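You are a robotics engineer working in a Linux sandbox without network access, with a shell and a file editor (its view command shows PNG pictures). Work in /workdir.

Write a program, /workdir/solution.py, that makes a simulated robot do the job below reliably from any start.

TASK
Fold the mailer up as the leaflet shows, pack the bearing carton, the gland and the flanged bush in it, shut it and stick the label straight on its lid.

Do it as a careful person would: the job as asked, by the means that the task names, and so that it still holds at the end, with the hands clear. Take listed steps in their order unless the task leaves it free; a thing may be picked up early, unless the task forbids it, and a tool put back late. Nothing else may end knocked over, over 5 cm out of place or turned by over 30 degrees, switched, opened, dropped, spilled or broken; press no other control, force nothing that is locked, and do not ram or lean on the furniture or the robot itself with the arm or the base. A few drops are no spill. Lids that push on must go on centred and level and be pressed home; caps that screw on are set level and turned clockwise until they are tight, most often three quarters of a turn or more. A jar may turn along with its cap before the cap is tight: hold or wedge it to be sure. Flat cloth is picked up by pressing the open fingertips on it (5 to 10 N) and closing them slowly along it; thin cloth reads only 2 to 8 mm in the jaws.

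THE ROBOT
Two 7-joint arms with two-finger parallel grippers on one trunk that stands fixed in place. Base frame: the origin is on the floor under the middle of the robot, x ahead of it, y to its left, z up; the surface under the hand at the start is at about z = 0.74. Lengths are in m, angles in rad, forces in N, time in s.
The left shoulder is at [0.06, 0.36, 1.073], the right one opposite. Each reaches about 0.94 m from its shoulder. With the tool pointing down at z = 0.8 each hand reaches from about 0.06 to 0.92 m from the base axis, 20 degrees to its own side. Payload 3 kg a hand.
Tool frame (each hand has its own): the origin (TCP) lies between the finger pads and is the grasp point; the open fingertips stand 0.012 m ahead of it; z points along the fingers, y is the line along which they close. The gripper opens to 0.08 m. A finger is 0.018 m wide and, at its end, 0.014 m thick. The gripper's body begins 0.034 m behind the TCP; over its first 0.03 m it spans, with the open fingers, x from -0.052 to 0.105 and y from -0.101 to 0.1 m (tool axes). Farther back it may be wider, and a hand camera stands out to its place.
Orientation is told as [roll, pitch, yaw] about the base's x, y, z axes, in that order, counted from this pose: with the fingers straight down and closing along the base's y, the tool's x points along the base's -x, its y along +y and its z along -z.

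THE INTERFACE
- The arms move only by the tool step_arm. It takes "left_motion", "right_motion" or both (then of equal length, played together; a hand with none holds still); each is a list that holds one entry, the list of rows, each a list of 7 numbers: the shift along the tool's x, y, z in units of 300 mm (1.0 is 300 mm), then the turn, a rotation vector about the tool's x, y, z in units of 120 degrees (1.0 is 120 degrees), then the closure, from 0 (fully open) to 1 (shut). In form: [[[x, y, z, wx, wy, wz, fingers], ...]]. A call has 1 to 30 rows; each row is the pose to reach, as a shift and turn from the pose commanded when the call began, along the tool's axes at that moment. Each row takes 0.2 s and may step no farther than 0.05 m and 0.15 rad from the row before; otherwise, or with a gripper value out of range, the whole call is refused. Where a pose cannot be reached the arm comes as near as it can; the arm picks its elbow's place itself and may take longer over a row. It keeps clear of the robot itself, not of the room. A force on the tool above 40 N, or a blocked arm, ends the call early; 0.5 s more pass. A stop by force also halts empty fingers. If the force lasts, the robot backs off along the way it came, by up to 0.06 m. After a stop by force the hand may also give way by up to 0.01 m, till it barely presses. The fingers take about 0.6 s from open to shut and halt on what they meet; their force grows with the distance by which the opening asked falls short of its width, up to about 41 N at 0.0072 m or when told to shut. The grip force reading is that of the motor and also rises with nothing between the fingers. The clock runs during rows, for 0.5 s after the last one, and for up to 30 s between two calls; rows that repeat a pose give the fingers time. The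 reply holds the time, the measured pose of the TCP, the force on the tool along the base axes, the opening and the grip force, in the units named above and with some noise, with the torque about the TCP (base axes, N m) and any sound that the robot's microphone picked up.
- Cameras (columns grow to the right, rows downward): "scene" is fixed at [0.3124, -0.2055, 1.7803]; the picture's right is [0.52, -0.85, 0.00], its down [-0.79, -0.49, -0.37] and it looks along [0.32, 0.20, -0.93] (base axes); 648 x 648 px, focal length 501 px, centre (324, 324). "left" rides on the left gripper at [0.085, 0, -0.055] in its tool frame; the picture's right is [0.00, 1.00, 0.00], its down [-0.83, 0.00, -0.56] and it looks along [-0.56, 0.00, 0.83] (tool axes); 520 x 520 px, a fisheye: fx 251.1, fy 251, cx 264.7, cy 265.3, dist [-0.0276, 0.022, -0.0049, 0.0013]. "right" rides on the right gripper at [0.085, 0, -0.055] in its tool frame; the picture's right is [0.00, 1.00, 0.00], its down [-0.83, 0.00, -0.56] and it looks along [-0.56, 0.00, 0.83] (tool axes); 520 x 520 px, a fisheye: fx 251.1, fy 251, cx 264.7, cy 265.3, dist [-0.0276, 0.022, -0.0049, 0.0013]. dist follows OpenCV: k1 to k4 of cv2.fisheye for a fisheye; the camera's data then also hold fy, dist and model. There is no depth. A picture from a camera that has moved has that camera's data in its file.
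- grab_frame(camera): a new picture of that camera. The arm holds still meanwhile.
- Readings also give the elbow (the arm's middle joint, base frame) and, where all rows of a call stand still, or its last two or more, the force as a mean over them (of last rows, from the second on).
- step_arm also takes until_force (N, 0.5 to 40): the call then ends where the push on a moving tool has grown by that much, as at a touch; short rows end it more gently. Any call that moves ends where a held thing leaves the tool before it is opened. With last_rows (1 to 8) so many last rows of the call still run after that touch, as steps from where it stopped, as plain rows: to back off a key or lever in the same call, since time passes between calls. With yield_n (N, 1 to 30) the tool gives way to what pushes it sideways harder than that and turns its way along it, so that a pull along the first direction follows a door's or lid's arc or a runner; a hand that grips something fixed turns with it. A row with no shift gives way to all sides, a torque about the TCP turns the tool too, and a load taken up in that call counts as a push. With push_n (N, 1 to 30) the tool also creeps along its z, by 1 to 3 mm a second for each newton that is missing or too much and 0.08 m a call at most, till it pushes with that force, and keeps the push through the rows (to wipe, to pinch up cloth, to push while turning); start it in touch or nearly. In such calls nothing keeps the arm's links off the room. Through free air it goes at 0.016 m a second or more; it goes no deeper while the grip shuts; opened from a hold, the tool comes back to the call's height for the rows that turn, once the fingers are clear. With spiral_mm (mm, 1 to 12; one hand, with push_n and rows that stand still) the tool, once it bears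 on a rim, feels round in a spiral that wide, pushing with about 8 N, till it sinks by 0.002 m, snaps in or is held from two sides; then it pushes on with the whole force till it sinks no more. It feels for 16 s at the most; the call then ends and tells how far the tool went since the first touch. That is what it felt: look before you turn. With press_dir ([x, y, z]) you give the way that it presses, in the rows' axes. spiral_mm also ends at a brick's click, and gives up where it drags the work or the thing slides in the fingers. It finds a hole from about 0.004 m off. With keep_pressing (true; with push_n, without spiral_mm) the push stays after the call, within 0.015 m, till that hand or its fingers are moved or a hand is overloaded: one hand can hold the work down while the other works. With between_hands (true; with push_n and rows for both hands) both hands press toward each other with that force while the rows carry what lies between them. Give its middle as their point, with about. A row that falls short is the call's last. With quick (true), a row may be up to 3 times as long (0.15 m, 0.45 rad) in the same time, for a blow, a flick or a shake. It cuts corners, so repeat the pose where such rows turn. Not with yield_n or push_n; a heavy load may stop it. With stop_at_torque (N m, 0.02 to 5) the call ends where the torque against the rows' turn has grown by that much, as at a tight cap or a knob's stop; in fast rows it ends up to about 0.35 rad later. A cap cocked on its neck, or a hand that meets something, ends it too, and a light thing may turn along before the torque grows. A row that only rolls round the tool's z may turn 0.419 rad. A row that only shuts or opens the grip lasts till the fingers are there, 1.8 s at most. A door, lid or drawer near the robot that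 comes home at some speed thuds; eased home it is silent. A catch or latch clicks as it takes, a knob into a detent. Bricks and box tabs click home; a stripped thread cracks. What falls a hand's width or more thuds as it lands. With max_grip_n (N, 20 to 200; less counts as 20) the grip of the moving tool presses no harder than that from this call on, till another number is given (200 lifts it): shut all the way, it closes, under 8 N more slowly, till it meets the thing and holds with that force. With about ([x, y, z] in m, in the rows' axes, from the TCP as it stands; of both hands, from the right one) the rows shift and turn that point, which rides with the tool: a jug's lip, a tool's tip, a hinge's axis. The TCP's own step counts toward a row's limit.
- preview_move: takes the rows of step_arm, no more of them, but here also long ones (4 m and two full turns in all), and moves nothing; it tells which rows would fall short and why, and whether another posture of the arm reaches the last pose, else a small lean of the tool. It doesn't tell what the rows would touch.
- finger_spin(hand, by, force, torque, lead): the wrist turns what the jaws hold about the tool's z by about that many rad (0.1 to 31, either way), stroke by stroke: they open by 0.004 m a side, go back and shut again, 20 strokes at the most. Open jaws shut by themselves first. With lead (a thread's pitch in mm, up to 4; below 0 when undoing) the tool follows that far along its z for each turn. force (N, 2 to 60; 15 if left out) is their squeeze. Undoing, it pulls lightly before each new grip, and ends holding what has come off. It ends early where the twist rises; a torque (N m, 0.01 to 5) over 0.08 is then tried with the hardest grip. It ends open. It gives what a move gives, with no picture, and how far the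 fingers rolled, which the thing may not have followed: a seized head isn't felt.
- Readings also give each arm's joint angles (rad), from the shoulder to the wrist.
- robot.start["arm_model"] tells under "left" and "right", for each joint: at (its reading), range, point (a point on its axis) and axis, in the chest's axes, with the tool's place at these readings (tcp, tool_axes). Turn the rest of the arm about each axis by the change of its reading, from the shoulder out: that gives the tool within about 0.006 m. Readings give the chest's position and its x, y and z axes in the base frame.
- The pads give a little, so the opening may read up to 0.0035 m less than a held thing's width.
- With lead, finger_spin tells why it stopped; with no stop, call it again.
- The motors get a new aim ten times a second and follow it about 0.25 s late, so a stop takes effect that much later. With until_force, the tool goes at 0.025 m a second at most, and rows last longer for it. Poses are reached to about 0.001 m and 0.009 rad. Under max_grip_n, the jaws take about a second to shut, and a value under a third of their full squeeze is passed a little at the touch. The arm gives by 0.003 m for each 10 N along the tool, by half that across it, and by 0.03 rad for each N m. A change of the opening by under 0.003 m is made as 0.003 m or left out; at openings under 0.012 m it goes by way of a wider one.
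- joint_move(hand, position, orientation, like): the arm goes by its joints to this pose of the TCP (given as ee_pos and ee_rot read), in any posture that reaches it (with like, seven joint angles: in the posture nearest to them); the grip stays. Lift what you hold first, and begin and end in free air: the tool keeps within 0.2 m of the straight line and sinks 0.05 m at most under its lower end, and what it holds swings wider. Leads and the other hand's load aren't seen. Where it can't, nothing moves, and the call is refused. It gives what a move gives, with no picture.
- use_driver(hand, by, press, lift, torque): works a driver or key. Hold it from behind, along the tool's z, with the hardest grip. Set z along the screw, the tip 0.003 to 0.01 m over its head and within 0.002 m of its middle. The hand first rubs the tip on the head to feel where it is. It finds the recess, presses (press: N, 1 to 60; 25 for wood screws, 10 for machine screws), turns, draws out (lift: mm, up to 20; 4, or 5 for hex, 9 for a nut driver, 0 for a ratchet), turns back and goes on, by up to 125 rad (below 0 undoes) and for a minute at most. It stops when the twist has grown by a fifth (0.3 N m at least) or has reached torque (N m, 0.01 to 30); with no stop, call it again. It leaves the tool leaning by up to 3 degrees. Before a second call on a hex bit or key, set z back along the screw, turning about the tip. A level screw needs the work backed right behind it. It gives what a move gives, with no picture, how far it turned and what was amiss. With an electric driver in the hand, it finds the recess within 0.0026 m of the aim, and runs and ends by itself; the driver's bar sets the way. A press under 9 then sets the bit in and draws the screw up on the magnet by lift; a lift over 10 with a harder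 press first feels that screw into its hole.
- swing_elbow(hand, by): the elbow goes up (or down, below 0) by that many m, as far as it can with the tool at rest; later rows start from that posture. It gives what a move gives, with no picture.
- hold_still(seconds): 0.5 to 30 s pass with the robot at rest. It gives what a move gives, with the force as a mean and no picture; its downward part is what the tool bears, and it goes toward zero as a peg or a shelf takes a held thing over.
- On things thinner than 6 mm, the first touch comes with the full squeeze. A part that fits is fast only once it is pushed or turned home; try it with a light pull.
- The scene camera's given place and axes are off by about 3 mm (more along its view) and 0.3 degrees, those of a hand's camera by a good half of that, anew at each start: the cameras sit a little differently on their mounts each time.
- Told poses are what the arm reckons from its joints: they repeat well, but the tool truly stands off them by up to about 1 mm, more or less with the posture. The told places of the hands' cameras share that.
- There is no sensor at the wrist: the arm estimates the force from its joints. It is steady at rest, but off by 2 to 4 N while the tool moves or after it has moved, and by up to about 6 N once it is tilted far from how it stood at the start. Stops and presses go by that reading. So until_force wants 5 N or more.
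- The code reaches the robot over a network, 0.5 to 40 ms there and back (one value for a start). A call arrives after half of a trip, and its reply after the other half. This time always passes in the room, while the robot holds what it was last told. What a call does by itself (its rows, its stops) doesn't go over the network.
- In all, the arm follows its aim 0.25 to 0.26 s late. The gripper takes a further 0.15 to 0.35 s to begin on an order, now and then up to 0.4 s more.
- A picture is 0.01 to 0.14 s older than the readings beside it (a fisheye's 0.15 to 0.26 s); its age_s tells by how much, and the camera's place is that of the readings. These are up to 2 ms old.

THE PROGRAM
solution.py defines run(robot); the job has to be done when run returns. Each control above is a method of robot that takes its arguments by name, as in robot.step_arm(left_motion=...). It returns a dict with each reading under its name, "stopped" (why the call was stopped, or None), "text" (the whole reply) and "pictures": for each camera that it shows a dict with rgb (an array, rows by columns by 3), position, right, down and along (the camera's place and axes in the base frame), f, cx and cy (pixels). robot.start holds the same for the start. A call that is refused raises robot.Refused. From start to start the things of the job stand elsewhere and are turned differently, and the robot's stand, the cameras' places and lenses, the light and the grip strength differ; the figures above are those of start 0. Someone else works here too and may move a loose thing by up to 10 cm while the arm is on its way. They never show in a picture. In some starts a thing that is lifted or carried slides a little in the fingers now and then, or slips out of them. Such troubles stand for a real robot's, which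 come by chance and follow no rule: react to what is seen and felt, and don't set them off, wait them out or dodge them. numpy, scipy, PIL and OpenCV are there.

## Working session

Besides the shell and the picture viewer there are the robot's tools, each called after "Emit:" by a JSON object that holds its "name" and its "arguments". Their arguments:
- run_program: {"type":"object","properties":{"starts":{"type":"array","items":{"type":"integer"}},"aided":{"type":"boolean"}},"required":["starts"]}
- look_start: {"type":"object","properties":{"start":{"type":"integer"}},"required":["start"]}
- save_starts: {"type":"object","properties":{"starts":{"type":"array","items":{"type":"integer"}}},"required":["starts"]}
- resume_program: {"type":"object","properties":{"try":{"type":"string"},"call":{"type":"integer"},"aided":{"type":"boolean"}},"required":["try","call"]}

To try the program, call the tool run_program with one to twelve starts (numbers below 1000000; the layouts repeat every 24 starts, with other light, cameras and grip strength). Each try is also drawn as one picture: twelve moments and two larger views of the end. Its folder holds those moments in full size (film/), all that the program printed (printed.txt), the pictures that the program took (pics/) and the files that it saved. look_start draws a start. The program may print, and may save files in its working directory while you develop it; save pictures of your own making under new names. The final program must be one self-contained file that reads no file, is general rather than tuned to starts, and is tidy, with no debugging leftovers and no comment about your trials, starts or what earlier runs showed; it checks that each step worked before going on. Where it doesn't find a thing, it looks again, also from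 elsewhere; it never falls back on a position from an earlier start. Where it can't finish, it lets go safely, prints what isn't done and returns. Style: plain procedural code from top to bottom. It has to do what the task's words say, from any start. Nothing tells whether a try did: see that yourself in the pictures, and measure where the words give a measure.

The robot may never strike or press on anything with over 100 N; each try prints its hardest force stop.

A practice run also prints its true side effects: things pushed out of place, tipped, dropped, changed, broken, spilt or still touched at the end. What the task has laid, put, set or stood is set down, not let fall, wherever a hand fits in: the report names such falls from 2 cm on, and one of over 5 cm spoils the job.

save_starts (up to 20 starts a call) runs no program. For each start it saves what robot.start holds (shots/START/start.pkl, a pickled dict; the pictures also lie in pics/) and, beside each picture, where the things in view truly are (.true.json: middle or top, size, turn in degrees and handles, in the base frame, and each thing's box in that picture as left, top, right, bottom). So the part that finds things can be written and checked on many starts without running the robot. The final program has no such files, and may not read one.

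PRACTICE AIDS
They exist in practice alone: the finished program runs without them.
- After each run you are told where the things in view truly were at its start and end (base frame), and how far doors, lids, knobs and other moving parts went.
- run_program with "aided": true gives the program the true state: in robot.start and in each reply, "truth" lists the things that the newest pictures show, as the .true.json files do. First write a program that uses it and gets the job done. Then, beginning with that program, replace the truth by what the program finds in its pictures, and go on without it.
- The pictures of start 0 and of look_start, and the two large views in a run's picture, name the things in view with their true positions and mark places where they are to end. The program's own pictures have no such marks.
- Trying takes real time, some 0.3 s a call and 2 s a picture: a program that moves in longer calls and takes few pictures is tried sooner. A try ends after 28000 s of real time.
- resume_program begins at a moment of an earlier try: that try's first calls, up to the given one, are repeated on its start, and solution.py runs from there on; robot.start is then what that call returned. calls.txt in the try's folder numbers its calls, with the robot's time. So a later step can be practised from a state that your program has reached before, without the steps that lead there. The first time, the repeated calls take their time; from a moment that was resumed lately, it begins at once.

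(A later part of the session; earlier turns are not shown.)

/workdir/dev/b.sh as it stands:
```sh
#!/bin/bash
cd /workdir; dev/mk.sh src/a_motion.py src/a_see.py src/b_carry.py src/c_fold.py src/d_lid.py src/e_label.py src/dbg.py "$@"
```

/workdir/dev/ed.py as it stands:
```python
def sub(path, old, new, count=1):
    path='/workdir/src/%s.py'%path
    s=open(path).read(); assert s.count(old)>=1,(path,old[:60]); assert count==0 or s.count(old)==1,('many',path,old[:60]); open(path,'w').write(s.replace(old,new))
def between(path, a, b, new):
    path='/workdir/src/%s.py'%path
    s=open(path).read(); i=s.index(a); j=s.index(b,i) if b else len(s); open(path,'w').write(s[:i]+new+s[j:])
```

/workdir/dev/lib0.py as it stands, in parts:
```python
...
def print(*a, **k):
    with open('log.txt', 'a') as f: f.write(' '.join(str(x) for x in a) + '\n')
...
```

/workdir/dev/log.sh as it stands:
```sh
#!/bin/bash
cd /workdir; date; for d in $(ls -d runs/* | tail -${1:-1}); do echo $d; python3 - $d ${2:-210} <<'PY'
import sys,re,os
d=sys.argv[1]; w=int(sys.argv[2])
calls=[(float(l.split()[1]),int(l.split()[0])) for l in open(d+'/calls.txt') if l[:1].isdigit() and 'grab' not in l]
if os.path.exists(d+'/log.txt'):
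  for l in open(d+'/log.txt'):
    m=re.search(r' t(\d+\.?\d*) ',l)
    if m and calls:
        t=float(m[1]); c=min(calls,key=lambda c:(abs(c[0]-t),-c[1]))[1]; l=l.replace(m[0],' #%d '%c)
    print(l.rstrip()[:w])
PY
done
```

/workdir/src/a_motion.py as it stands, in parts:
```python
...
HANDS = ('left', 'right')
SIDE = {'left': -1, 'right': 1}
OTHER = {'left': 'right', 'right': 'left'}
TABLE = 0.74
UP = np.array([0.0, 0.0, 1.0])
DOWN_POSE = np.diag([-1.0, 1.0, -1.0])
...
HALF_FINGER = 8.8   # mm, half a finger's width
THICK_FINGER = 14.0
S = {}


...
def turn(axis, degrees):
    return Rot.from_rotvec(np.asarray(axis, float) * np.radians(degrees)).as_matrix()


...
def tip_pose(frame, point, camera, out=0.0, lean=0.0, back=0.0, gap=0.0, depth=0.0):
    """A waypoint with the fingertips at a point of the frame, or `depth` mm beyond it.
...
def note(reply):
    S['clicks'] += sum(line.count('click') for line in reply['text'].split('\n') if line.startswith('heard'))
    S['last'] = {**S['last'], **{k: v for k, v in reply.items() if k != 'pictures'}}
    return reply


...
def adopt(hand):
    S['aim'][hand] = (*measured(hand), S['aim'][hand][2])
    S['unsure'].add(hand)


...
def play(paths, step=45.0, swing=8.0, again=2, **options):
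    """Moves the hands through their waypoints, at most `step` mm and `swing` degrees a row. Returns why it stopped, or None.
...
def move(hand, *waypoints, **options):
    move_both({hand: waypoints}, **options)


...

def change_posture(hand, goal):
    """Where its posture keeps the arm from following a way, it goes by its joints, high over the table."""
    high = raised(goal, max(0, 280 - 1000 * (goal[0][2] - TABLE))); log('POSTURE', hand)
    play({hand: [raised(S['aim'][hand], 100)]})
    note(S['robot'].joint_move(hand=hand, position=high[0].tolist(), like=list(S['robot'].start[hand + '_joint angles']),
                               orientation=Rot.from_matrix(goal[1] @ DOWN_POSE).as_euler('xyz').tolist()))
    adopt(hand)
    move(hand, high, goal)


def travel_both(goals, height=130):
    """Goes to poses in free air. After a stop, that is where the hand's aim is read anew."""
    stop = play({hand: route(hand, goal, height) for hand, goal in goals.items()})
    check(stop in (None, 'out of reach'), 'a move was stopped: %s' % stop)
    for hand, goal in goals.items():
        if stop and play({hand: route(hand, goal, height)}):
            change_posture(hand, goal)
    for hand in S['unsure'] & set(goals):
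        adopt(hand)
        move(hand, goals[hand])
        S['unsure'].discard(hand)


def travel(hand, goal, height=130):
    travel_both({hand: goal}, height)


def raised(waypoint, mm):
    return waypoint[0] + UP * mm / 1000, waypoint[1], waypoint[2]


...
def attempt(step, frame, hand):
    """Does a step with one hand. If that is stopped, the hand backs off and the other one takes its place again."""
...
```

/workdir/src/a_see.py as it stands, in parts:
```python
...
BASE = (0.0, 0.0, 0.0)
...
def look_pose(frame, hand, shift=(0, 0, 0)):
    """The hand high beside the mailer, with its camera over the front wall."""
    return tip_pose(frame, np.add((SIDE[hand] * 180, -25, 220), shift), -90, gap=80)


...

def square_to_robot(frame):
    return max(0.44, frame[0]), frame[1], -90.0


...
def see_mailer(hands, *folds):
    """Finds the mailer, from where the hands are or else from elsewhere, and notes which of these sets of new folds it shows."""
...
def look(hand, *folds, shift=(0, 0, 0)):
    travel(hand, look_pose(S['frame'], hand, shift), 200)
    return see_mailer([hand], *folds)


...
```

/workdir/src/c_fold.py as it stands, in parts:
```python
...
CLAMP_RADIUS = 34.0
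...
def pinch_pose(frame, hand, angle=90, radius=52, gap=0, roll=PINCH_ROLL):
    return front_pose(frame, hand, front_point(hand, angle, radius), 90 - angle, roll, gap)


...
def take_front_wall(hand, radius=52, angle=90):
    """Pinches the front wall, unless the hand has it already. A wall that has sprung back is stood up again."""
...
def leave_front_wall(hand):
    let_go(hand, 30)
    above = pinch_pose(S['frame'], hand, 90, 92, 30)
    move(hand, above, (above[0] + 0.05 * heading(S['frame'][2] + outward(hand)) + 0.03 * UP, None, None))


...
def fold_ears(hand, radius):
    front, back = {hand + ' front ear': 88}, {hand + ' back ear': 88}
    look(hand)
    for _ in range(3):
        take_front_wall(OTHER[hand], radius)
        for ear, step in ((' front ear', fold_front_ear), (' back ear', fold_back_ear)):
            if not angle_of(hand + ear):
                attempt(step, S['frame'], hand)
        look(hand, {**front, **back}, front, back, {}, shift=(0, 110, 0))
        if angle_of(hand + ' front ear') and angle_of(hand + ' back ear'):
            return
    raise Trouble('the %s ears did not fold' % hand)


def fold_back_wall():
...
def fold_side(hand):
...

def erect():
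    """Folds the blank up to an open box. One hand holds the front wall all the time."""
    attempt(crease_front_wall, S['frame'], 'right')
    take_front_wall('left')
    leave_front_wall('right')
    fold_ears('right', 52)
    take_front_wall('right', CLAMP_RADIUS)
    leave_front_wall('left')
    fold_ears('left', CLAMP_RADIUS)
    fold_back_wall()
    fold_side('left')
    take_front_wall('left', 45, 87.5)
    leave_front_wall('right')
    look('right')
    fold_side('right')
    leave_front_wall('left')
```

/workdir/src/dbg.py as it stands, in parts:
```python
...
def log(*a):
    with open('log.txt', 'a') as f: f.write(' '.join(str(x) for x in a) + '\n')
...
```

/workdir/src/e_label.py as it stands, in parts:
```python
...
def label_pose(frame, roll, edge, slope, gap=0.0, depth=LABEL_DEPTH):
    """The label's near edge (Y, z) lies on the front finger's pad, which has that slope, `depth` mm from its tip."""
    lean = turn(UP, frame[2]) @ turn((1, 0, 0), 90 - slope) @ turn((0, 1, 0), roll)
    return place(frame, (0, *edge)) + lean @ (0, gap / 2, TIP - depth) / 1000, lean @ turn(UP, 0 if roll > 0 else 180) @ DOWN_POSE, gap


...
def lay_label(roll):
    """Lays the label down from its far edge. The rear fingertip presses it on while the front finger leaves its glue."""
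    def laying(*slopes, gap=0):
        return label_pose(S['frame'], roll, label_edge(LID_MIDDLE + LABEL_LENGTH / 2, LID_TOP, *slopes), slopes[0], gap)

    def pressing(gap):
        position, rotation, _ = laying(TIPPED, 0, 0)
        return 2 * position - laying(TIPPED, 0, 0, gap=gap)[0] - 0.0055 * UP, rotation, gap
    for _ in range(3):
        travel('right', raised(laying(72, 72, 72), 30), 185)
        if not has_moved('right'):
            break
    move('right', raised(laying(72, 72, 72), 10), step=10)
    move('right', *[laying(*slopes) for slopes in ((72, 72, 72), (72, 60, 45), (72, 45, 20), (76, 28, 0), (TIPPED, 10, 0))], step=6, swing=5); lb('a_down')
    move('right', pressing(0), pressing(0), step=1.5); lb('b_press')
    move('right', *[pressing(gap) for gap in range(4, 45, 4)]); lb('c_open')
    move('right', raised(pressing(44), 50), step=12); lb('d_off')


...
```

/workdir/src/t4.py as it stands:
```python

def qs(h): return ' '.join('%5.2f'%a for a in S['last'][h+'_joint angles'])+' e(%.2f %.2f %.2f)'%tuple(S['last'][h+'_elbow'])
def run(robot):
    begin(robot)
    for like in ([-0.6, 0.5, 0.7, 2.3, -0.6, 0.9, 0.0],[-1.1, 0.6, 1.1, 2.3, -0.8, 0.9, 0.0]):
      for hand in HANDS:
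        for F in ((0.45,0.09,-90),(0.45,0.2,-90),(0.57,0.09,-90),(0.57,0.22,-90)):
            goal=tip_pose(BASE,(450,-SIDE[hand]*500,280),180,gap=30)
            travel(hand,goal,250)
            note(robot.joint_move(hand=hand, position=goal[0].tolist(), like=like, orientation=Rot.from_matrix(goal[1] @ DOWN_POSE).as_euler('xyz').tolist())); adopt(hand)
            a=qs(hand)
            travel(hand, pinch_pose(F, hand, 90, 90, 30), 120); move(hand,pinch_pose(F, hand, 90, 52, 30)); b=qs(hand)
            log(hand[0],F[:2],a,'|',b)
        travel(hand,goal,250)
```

Emit:
{"name": "run_program", "arguments": {"starts": [60], "aided": true}}

```text
start 60: the program ran to its end; ended at 189 s after 104 calls; force stops 0; side effects: none; picture: runs/124_start60/film.png
truly, at the start (base frame, m): mailer middle [0.598, -0.088, 0.741], turned 118.0 degrees; bearing carton middle [0.499, 0.232, 0.748], turned -119.0 degrees; mailer inside top [0.595, -0.09, 0.743], turned 118.0 degrees; gland middle [0.769, 0.194, 0.748], turned 0.0 degrees; flanged bush middle [0.595, 0.238, 0.749], turned 178.0 degrees; label middle [0.578, -0.388, 0.815], turned -89.0 degrees; mailer left back ear middle [0.576, -0.238, 0.741], turned to 0.0 degrees (shut 90.0, open 0.0); label feeder middle [0.621, -0.387, 0.777], turned -89.0 degrees; mailer left lid wing middle [0.491, -0.272, 0.741], turned to 0.0 degrees (shut 90.0, open 0.0); mailer left outer wall middle [0.66, -0.204, 0.741], turned to -0.0 degrees (shut 90.0, open 0.0); mailer left wall top middle [0.677, -0.235, 0.741], turned to 0.0 degrees (shut 90.0, open 0.0); mailer back wall middle [0.518, -0.132, 0.741], turned to -0.0 degrees (shut 90.0, open 0.0); mailer lid middle [0.439, -0.174, 0.741], turned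 to -0.0 degrees (shut 90.0, open 0.0); mailer left inner wall middle [0.694, -0.266, 0.741], turned to 0.0 degrees (shut 90.0, open 0.0); mailer right inner wall middle [0.502, 0.09, 0.741], turned to 0.0 degrees (shut 90.0, open 0.0); mailer tuck flap middle [0.363, -0.215, 0.741], turned to -0.0 degrees (shut 90.0, open 0.0)
truly, at the end (base frame, m): mailer middle [0.598, -0.088, 0.741], turned 118.0 degrees; bearing carton middle [0.499, 0.232, 0.748], turned -119.0 degrees; mailer inside top [0.595, -0.09, 0.743], turned 118.0 degrees; gland middle [0.769, 0.194, 0.748], turned 0.0 degrees; flanged bush middle [0.595, 0.238, 0.749], turned 178.0 degrees; label middle [0.578, -0.388, 0.815], turned -89.0 degrees; label feeder middle [0.621, -0.387, 0.777], turned -89.0 degrees; mailer left lid wing middle [0.491, -0.272, 0.741], turned to 0.0 degrees (shut 90.0, open 0.0); mailer left back ear middle [0.576, -0.238, 0.741], turned to 0.0 degrees (shut 90.0, open 0.0); mailer tuck flap middle [0.363, -0.215, 0.741], turned to -0.0 degrees (shut 90.0, open 0.0); mailer lid middle [0.439, -0.174, 0.741], turned to -0.0 degrees (shut 90.0, open 0.0); mailer left inner wall middle [0.694, -0.266, 0.741], turned to 0.0 degrees (shut 90.0, open 0.0)
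truly, parts that move: mailer left back ear turns from 90 (shut) to 0 (open) degrees: 0 at the start, 0 to 0 on the way, 0 at the end; mailer left lid wing turns from 90 (shut) to 0 (open) degrees: 0 at the start, 0 to 0 on the way, 0 at the end; mailer left outer wall turns from 90 (shut) to 0 (open) degrees: -0 at the start, -0 to -0 on the way, -0 at the end; mailer left wall top turns from 90 (shut) to 0 (open) degrees: 0 at the start, 0 to 0 on the way, 0 at the end; mailer back wall turns from 90 (shut) to 0 (open) degrees: -0 at the start, -0 to -0 on the way, -0 at the end; mailer lid turns from 90 (shut) to 0 (open) degrees: -0 at the start, -0 to -0 on the way, -0 at the end; mailer left inner wall turns from 90 (shut) to 0 (open) degrees: 0 at the start, 0 to 0 on the way, 0 at the end; mailer right inner wall turns from 90 (shut) to 0 (open) degrees: 0 at the start, 0 to 0 on the way, 0 at the end
```

```bash
cd /workdir; cut -c1-200 $(ls -d runs/* | tail -1)/log.txt
```

```text
l (0.45, 0.09) -0.35 -0.36  0.00  2.56  0.00  0.94 -0.35 e(0.03 0.35 1.40) |  0.39  0.23  0.23  2.73  0.82  0.12 -1.77 e(0.19 0.29 1.36)
l (0.45, 0.2) -0.33 -0.36 -0.01  2.56 -0.01  0.94 -0.34 e(0.03 0.35 1.40) |  0.42  0.16 -0.05  2.81  1.02  0.20 -2.20 e(0.18 0.31 1.37)
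l (0.57, 0.09) -0.34 -0.36 -0.01  2.55 -0.00  0.94 -0.34 e(0.03 0.35 1.40) |  0.15  0.39  0.24  2.44  0.28  0.27 -1.48 e(0.25 0.31 1.33)
l (0.57, 0.22) -0.38 -0.35  0.04  2.55  0.02  0.94 -0.36 e(0.03 0.34 1.40) | -0.03  0.33  0.17  2.52  0.43  0.28 -1.85 e(0.24 0.35 1.34)
r (0.45, 0.09) -0.34 -0.36 -0.01  2.56 -0.00  0.94 -0.35 e(0.03 -0.35 1.40) |  0.51  0.42  0.30  2.46  0.03  0.16 -0.82 e(0.22 -0.24 1.33)
r (0.45, 0.2) -0.36 -0.36  0.01  2.56  0.01  0.94 -0.36 e(0.03 -0.35 1.40) |  0.58  0.58  0.34  2.15 -0.26  0.31 -0.47 e(0.24 -0.20 1.29)
r (0.57, 0.09) -0.33 -0.36 -0.02  2.56 -0.01  0.94 -0.34 e(0.03 -0.35 1.40) |  0.32  0.58  0.33  2.14 -0.09  0.34 -0.90 e(0.28 -0.26 1.29)
r (0.57, 0.22) -0.38 -0.36  0.04  2.56  0.02  0.94 -0.36 e(0.03 -0.34 1.40) |  0.46  0.78  0.38  1.78 -0.27  0.51 -0.62 e(0.29 -0.21 1.24)
l (0.45, 0.09) -0.50 -0.36  0.15  2.55  0.07  0.95 -0.39 e(0.04 0.33 1.40) |  0.22  0.23  0.37  2.75  0.69  0.10 -1.68 e(0.20 0.30 1.36)
l (0.45, 0.2) -0.52 -0.36  0.17  2.56  0.07  0.94 -0.40 e(0.04 0.33 1.40) |  0.20  0.17  0.14  2.82  0.95  0.18 -2.16 e(0.19 0.32 1.37)
l (0.57, 0.09) -0.48 -0.36  0.14  2.56  0.06  0.94 -0.39 e(0.03 0.33 1.40) |  0.04  0.41  0.33  2.44  0.16  0.25 -1.39 e(0.26 0.33 1.33)
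l (0.57, 0.22) -0.51 -0.36  0.16  2.56  0.07  0.95 -0.40 e(0.04 0.33 1.40) | -0.14  0.34  0.26  2.52  0.33  0.28 -1.78 e(0.24 0.36 1.34)
r (0.45, 0.09) -0.50 -0.36  0.15  2.56  0.06  0.94 -0.39 e(0.04 -0.33 1.40) |  0.42  0.43  0.36  2.46 -0.14  0.16 -0.69 e(0.23 -0.25 1.33)
r (0.45, 0.2) -0.54 -0.36  0.19  2.56  0.08  0.94 -0.41 e(0.04 -0.33 1.40) |  0.49  0.61  0.42  2.15 -0.37  0.32 -0.40 e(0.26 -0.22 1.29)
r (0.57, 0.09) -0.51 -0.36  0.16  2.55  0.07  0.95 -0.40 e(0.04 -0.33 1.40) |  0.26  0.59  0.39  2.14 -0.20  0.35 -0.81 e(0.28 -0.27 1.29)
r (0.57, 0.22) -0.52 -0.36  0.17  2.55  0.08  0.95 -0.41 e(0.04 -0.33 1.40) |  0.39  0.81  0.46  1.77 -0.39  0.53 -0.54 e(0.31 -0.22 1.24)
```

```bash
cd /workdir; sed -i 's/for like in .*/for like in ([-1.0, 0.7, 0.9, 1.9, -0.6, 1.0, 0.0],[-1.3, 1.0, 1.3, 1.9, -1.0, 1.2, 0.0]):/; s/(450,-SIDE\[hand\]\*500,280)/(630,-SIDE[hand]*500,280)/' src/t4.py; dev/b.sh src/t4.py
```

```text
(no output)
```

Emit:
{"name": "run_program", "arguments": {"starts": [60], "aided": true}}

```text
start 60: the program ran to its end; ended at 204 s after 108 calls; force stops 0; side effects: none; picture: runs/125_start60/film.png
truly, at the start (base frame, m): mailer middle [0.598, -0.088, 0.741], turned 118.0 degrees; bearing carton middle [0.499, 0.232, 0.748], turned -119.0 degrees; mailer inside top [0.595, -0.09, 0.743], turned 118.0 degrees; gland middle [0.769, 0.194, 0.748], turned 0.0 degrees; flanged bush middle [0.595, 0.238, 0.749], turned 178.0 degrees; label middle [0.578, -0.388, 0.815], turned -89.0 degrees; mailer left back ear middle [0.576, -0.238, 0.741], turned to 0.0 degrees (shut 90.0, open 0.0); label feeder middle [0.621, -0.387, 0.777], turned -89.0 degrees; mailer left lid wing middle [0.491, -0.272, 0.741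], turned to 0.0 degrees (shut 90.0, open 0.0); mailer left outer wall middle [0.66, -0.204, 0.741], turned to -0.0 degrees (shut 90.0, open 0.0); mailer left wall top middle [0.677, -0.235, 0.741], turned to 0.0 degrees (shut 90.0, open 0.0); mailer back wall middle [0.518, -0.132, 0.741], turned to -0.0 degrees (shut 90.0, open 0.0); mailer lid middle [0.439, -0.174, 0.741], turned to -0.0 degrees (shut 90.0, open 0.0); mailer left inner wall middle [0.694, -0.266, 0.741], turned to 0.0 degrees (shut 90.0, open 0.0); mailer right inner wall middle [0.502, 0.09, 0.741], turned to 0.0 degrees (shut 90.0, open 0.0); mailer tuck flap middle [0.363, -0.215, 0.741], turned to -0.0 degrees (shut 90.0, open 0.0)
truly, at the end (base frame, m): mailer middle [0.598, -0.088, 0.741], turned 118.0 degrees; bearing carton middle [0.499, 0.232, 0.748], turned -119.0 degrees; mailer inside top [0.595, -0.09, 0.743], turned 118.0 degrees; gland middle [0.769, 0.194, 0.748], turned 0.0 degrees; flanged bush middle [0.595, 0.238, 0.749], turned 178.0 degrees; label middle [0.578, -0.388, 0.815], turned -89.0 degrees; label feeder middle [0.621, -0.387, 0.777], turned -89.0 degrees; mailer left inner wall middle [0.694, -0.266, 0.741], turned to 0.0 degrees (shut 90.0, open 0.0); mailer left lid wing middle [0.491, -0.272, 0.741], turned to 0.0 degrees (shut 90.0, open 0.0); mailer left back ear middle [0.576, -0.238, 0.741], turned to 0.0 degrees (shut 90.0, open 0.0); mailer left wall top middle [0.677, -0.235, 0.741], turned to 0.0 degrees (shut 90.0, open 0.0); mailer left outer wall middle [0.66, -0.204, 0.741], turned to -0.0 degrees (shut 90.0, open 0.0)
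truly, parts that move: mailer left back ear turns from 90 (shut) to 0 (open) degrees: 0 at the start, 0 to 0 on the way, 0 at the end; mailer left lid wing turns from 90 (shut) to 0 (open) degrees: 0 at the start, 0 to 0 on the way, 0 at the end; mailer left outer wall turns from 90 (shut) to 0 (open) degrees: -0 at the start, -0 to -0 on the way, -0 at the end; mailer left wall top turns from 90 (shut) to 0 (open) degrees: 0 at the start, 0 to 0 on the way, 0 at the end; mailer back wall turns from 90 (shut) to 0 (open) degrees: -0 at the start, -0 to -0 on the way, -0 at the end; mailer lid turns from 90 (shut) to 0 (open) degrees: -0 at the start, -0 to -0 on the way, -0 at the end; mailer left inner wall turns from 90 (shut) to 0 (open) degrees: 0 at the start, 0 to 0 on the way, 0 at the end; mailer right inner wall turns from 90 (shut) to 0 (open) degrees: 0 at the start, 0 to 0 on the way, 0 at the end
```

```bash
cd /workdir; cut -c1-200 $(ls -d runs/* | tail -1)/log.txt
```

```text
l (0.45, 0.09) -1.33  0.38  1.19  1.96 -0.40  1.08  0.03 e(0.17 0.48 1.36) | -0.60  0.43  0.82  2.71 -0.97  0.17 -0.45 e(0.24 0.41 1.34)
l (0.45, 0.2) -1.35  0.39  1.21  1.96 -0.41  1.07  0.04 e(0.17 0.49 1.35) | -1.08  0.42  0.95  2.81 -1.01  0.20 -0.73 e(0.20 0.48 1.34)
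l (0.57, 0.09) -1.33  0.37  1.19  1.96 -0.40  1.07  0.03 e(0.17 0.48 1.36) | -0.73  0.73  0.94  2.37 -1.00  0.47 -0.56 e(0.29 0.48 1.27)
l (0.57, 0.22) -1.34  0.37  1.20  1.96 -0.40  1.07  0.03 e(0.17 0.48 1.36) | -1.08  0.72  0.99  2.45 -1.00  0.50 -0.84 e(0.24 0.54 1.28)
r (0.45, 0.09) -1.33  0.37  1.19  1.96 -0.39  1.07  0.03 e(0.17 -0.48 1.36) | -0.03  0.57  0.70  2.40 -0.85  0.29 -0.18 e(0.28 -0.31 1.31)
r (0.45, 0.2) -1.34  0.38  1.20  1.96 -0.40  1.07  0.03 e(0.17 -0.48 1.36) |  0.14  0.76  0.75  2.10 -0.90  0.47 -0.05 e(0.31 -0.27 1.26)
r (0.57, 0.09) -1.35  0.38  1.21  1.96 -0.41  1.08  0.04 e(0.17 -0.48 1.35) | -0.26  0.88  0.89  2.06 -0.98  0.59 -0.30 e(0.34 -0.37 1.24)
r (0.57, 0.22) -1.34  0.37  1.20  1.96 -0.39  1.07  0.03 e(0.17 -0.48 1.36) |  0.04  1.04  0.87  1.72 -0.96  0.72 -0.23 e(0.36 -0.28 1.19)
l (0.45, 0.09) -1.49  0.73  1.48  1.93 -0.78  1.25  0.26 e(0.16 0.57 1.30) | -1.08  0.95  1.19  2.65 -1.51  0.68 -0.16 e(0.26 0.57 1.23)
l (0.45, 0.2) -1.48  0.72  1.48  1.92 -0.77  1.25  0.27 e(0.16 0.57 1.31) | -1.52  1.04  1.24  2.75 -1.56  0.80 -0.47 e(0.15 0.64 1.21)
l (0.57, 0.09) -1.49  0.73  1.48  1.93 -0.77  1.25  0.26 e(0.16 0.57 1.30) | -0.96  1.09  1.18  2.33 -1.36  0.81 -0.40 e(0.29 0.56 1.19)
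l (0.57, 0.22) -1.49  0.74  1.49  1.93 -0.78  1.25  0.27 e(0.16 0.57 1.30) | -1.33  1.13  1.22  2.41 -1.38  0.87 -0.65 e(0.21 0.63 1.18)
r (0.45, 0.09) -1.48  0.73  1.48  1.93 -0.77  1.25  0.27 e(0.16 -0.57 1.30) | -0.45  0.97  1.10  2.33 -1.39  0.68  0.11 e(0.35 -0.41 1.22)
r (0.45, 0.2) -1.49  0.73  1.48  1.93 -0.78  1.25  0.26 e(0.16 -0.57 1.30) | -0.13  1.06  1.06  2.05 -1.29  0.75  0.13 e(0.36 -0.33 1.19)
r (0.57, 0.09) -1.49  0.74  1.49  1.92 -0.78  1.25  0.27 e(0.16 -0.57 1.30) | -0.45  1.14  1.12  2.04 -1.31  0.83 -0.17 e(0.36 -0.42 1.17)
r (0.57, 0.22) -1.49  0.73  1.49  1.93 -0.78  1.25  0.27 e(0.16 -0.57 1.30) | -0.08  1.23  1.08  1.69 -1.21  0.90 -0.15 e(0.37 -0.31 1.14)
```

```bash
cd /workdir; python3 - <<'E'
import sys; sys.path.insert(0,'dev')
from ed import *
between('a_motion','def change_posture','def travel_both','''def go_by_joints(hand, goal):
    """Goes to a pose high over the table in a posture that keeps the elbow and the wrist away from the other arm."""
    note(S['robot'].joint_move(hand=hand, position=goal[0].tolist(), like=ELBOW_OUT,
                               orientation=Rot.from_matrix(goal[1] @ DOWN_POSE).as_euler('xyz').tolist()))
    adopt(hand)
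    move(hand, goal)


''')
sub('a_motion','''            change_posture(hand, goal)
''','''            play({hand: [raised(S['aim'][hand], 100)]}); log('POSTURE', hand)
            go_by_joints(hand, raised(goal, max(0, 280 - 1000 * (goal[0][2] - TABLE))))
            move(hand, goal)
''')
sub('a_motion','''THICK_FINGER = 14.0
''','''THICK_FINGER = 14.0
ELBOW_OUT = [-1.1, 0.8, 1.05, 1.9, -0.75, 1.1, 0.0]     # joint angles of either arm
''')
sub('a_see','''def square_to_robot''','''def turn_elbow_out(hand):
    """The arm's posture drifts as it works. This sets it anew, far to the side, and brings the hand back beside the mailer."""
    aside = tip_pose(BASE, (630, -SIDE[hand] * 500, 280), 180, gap=80)
    travel(hand, aside, 280)
    go_by_joints(hand, aside)
    travel(hand, look_pose(S['frame'], hand), 230)


def square_to_robot''')
between('c_fold','def erect','', '''def change_hands(hand, radius, angle=90):
    """One hand takes the front wall over from the other."""
    turn_elbow_out(hand)
    take_front_wall(hand, radius, angle)
    leave_front_wall(OTHER[hand])
    turn_elbow_out(OTHER[hand])
    see_mailer([OTHER[hand]])


def erect():
    """Folds the blank up to an open box. One hand holds the front wall all the time."""
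    attempt(crease_front_wall, S['frame'], 'right')
    change_hands('left', 52)
    fold_ears('right', 52)
    change_hands('right', CLAMP_RADIUS)
    fold_ears('left', CLAMP_RADIUS)
    fold_back_wall()
    fold_side('left')
    change_hands('left', 45, 87.5)
    fold_side('right')
    leave_front_wall('left')
''')
sub('c_fold','''    look(hand)
    for _ in range(3):
        take_front_wall(OTHER[hand], radius)''','''    for _ in range(3):
        take_front_wall(OTHER[hand], radius)''')
sub('d_lid','''    for _ in range(3):
        travel('left', pinch_pose(S['frame'], 'left', 90, 90, 30), 100)''','''    for hand in HANDS:
        turn_elbow_out(hand)
    for _ in range(3):
        travel('left', pinch_pose(S['frame'], 'left', 90, 90, 30), 100)''')
sub('e_label',"lean @ turn(UP, 0 if roll > 0 else 180) @ DOWN_POSE","lean @ turn(UP, 180) @ DOWN_POSE")
E
grep -n "change_posture" src/*.py; dev/b.sh; dev/log.sh 30 60 | grep -B30 -E "1 left" | grep -E "^runs|1 left" | tail -12; for s in 61 62 63 64 65; do python3 - $s <<'E'
import sys,re
d='/workdir/runs/114_start'+sys.argv[1]
t=float(re.search(r'1 left t([\d.]+)',open(d+'/log.txt').read())[1])
print(d,[l.split()[0] for l in open(d+'/calls.txt') if l[:1].isdigit() and abs(float(l.split()[1])-t)<0.2])
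E
done
```

```text
== STAGE done, 1 left #302 M(0.1 -0.7 -0.1)
== STAGE done, 1 left #296 M(0.1 0.1 0.0)
== STAGE done, 1 left #282 M(-0.2 -0.1 0.1)
== STAGE done, 1 left #280 M(-0.7 -1.3 -0.1)
== STAGE done, 1 left #276 M(0.1 -0.8 -0.2)
== STAGE done, 1 left #314 M(0.8 -0.6 0.1)
== STAGE done, 1 left #298 M(-1.1 0.5 -0.2)
== STAGE done, 1 left #327 M(-0.7 0.0 0.0)
== STAGE done, 1 left #295 M(-1.3 0.3 -0.2)
== STAGE done, 1 left #303 M(0.1 -0.2 0.2)
== STAGE done, 1 left #284 M(0.3 -0.6 -0.2)
/workdir/runs/114_start61 ['298', '299', '300']
/workdir/runs/114_start62 ['327', '328', '329']
/workdir/runs/114_start63 ['295', '296', '297']
/workdir/runs/114_start64 ['303', '304', '305']
/workdir/runs/114_start65 ['284', '285', '286']
```

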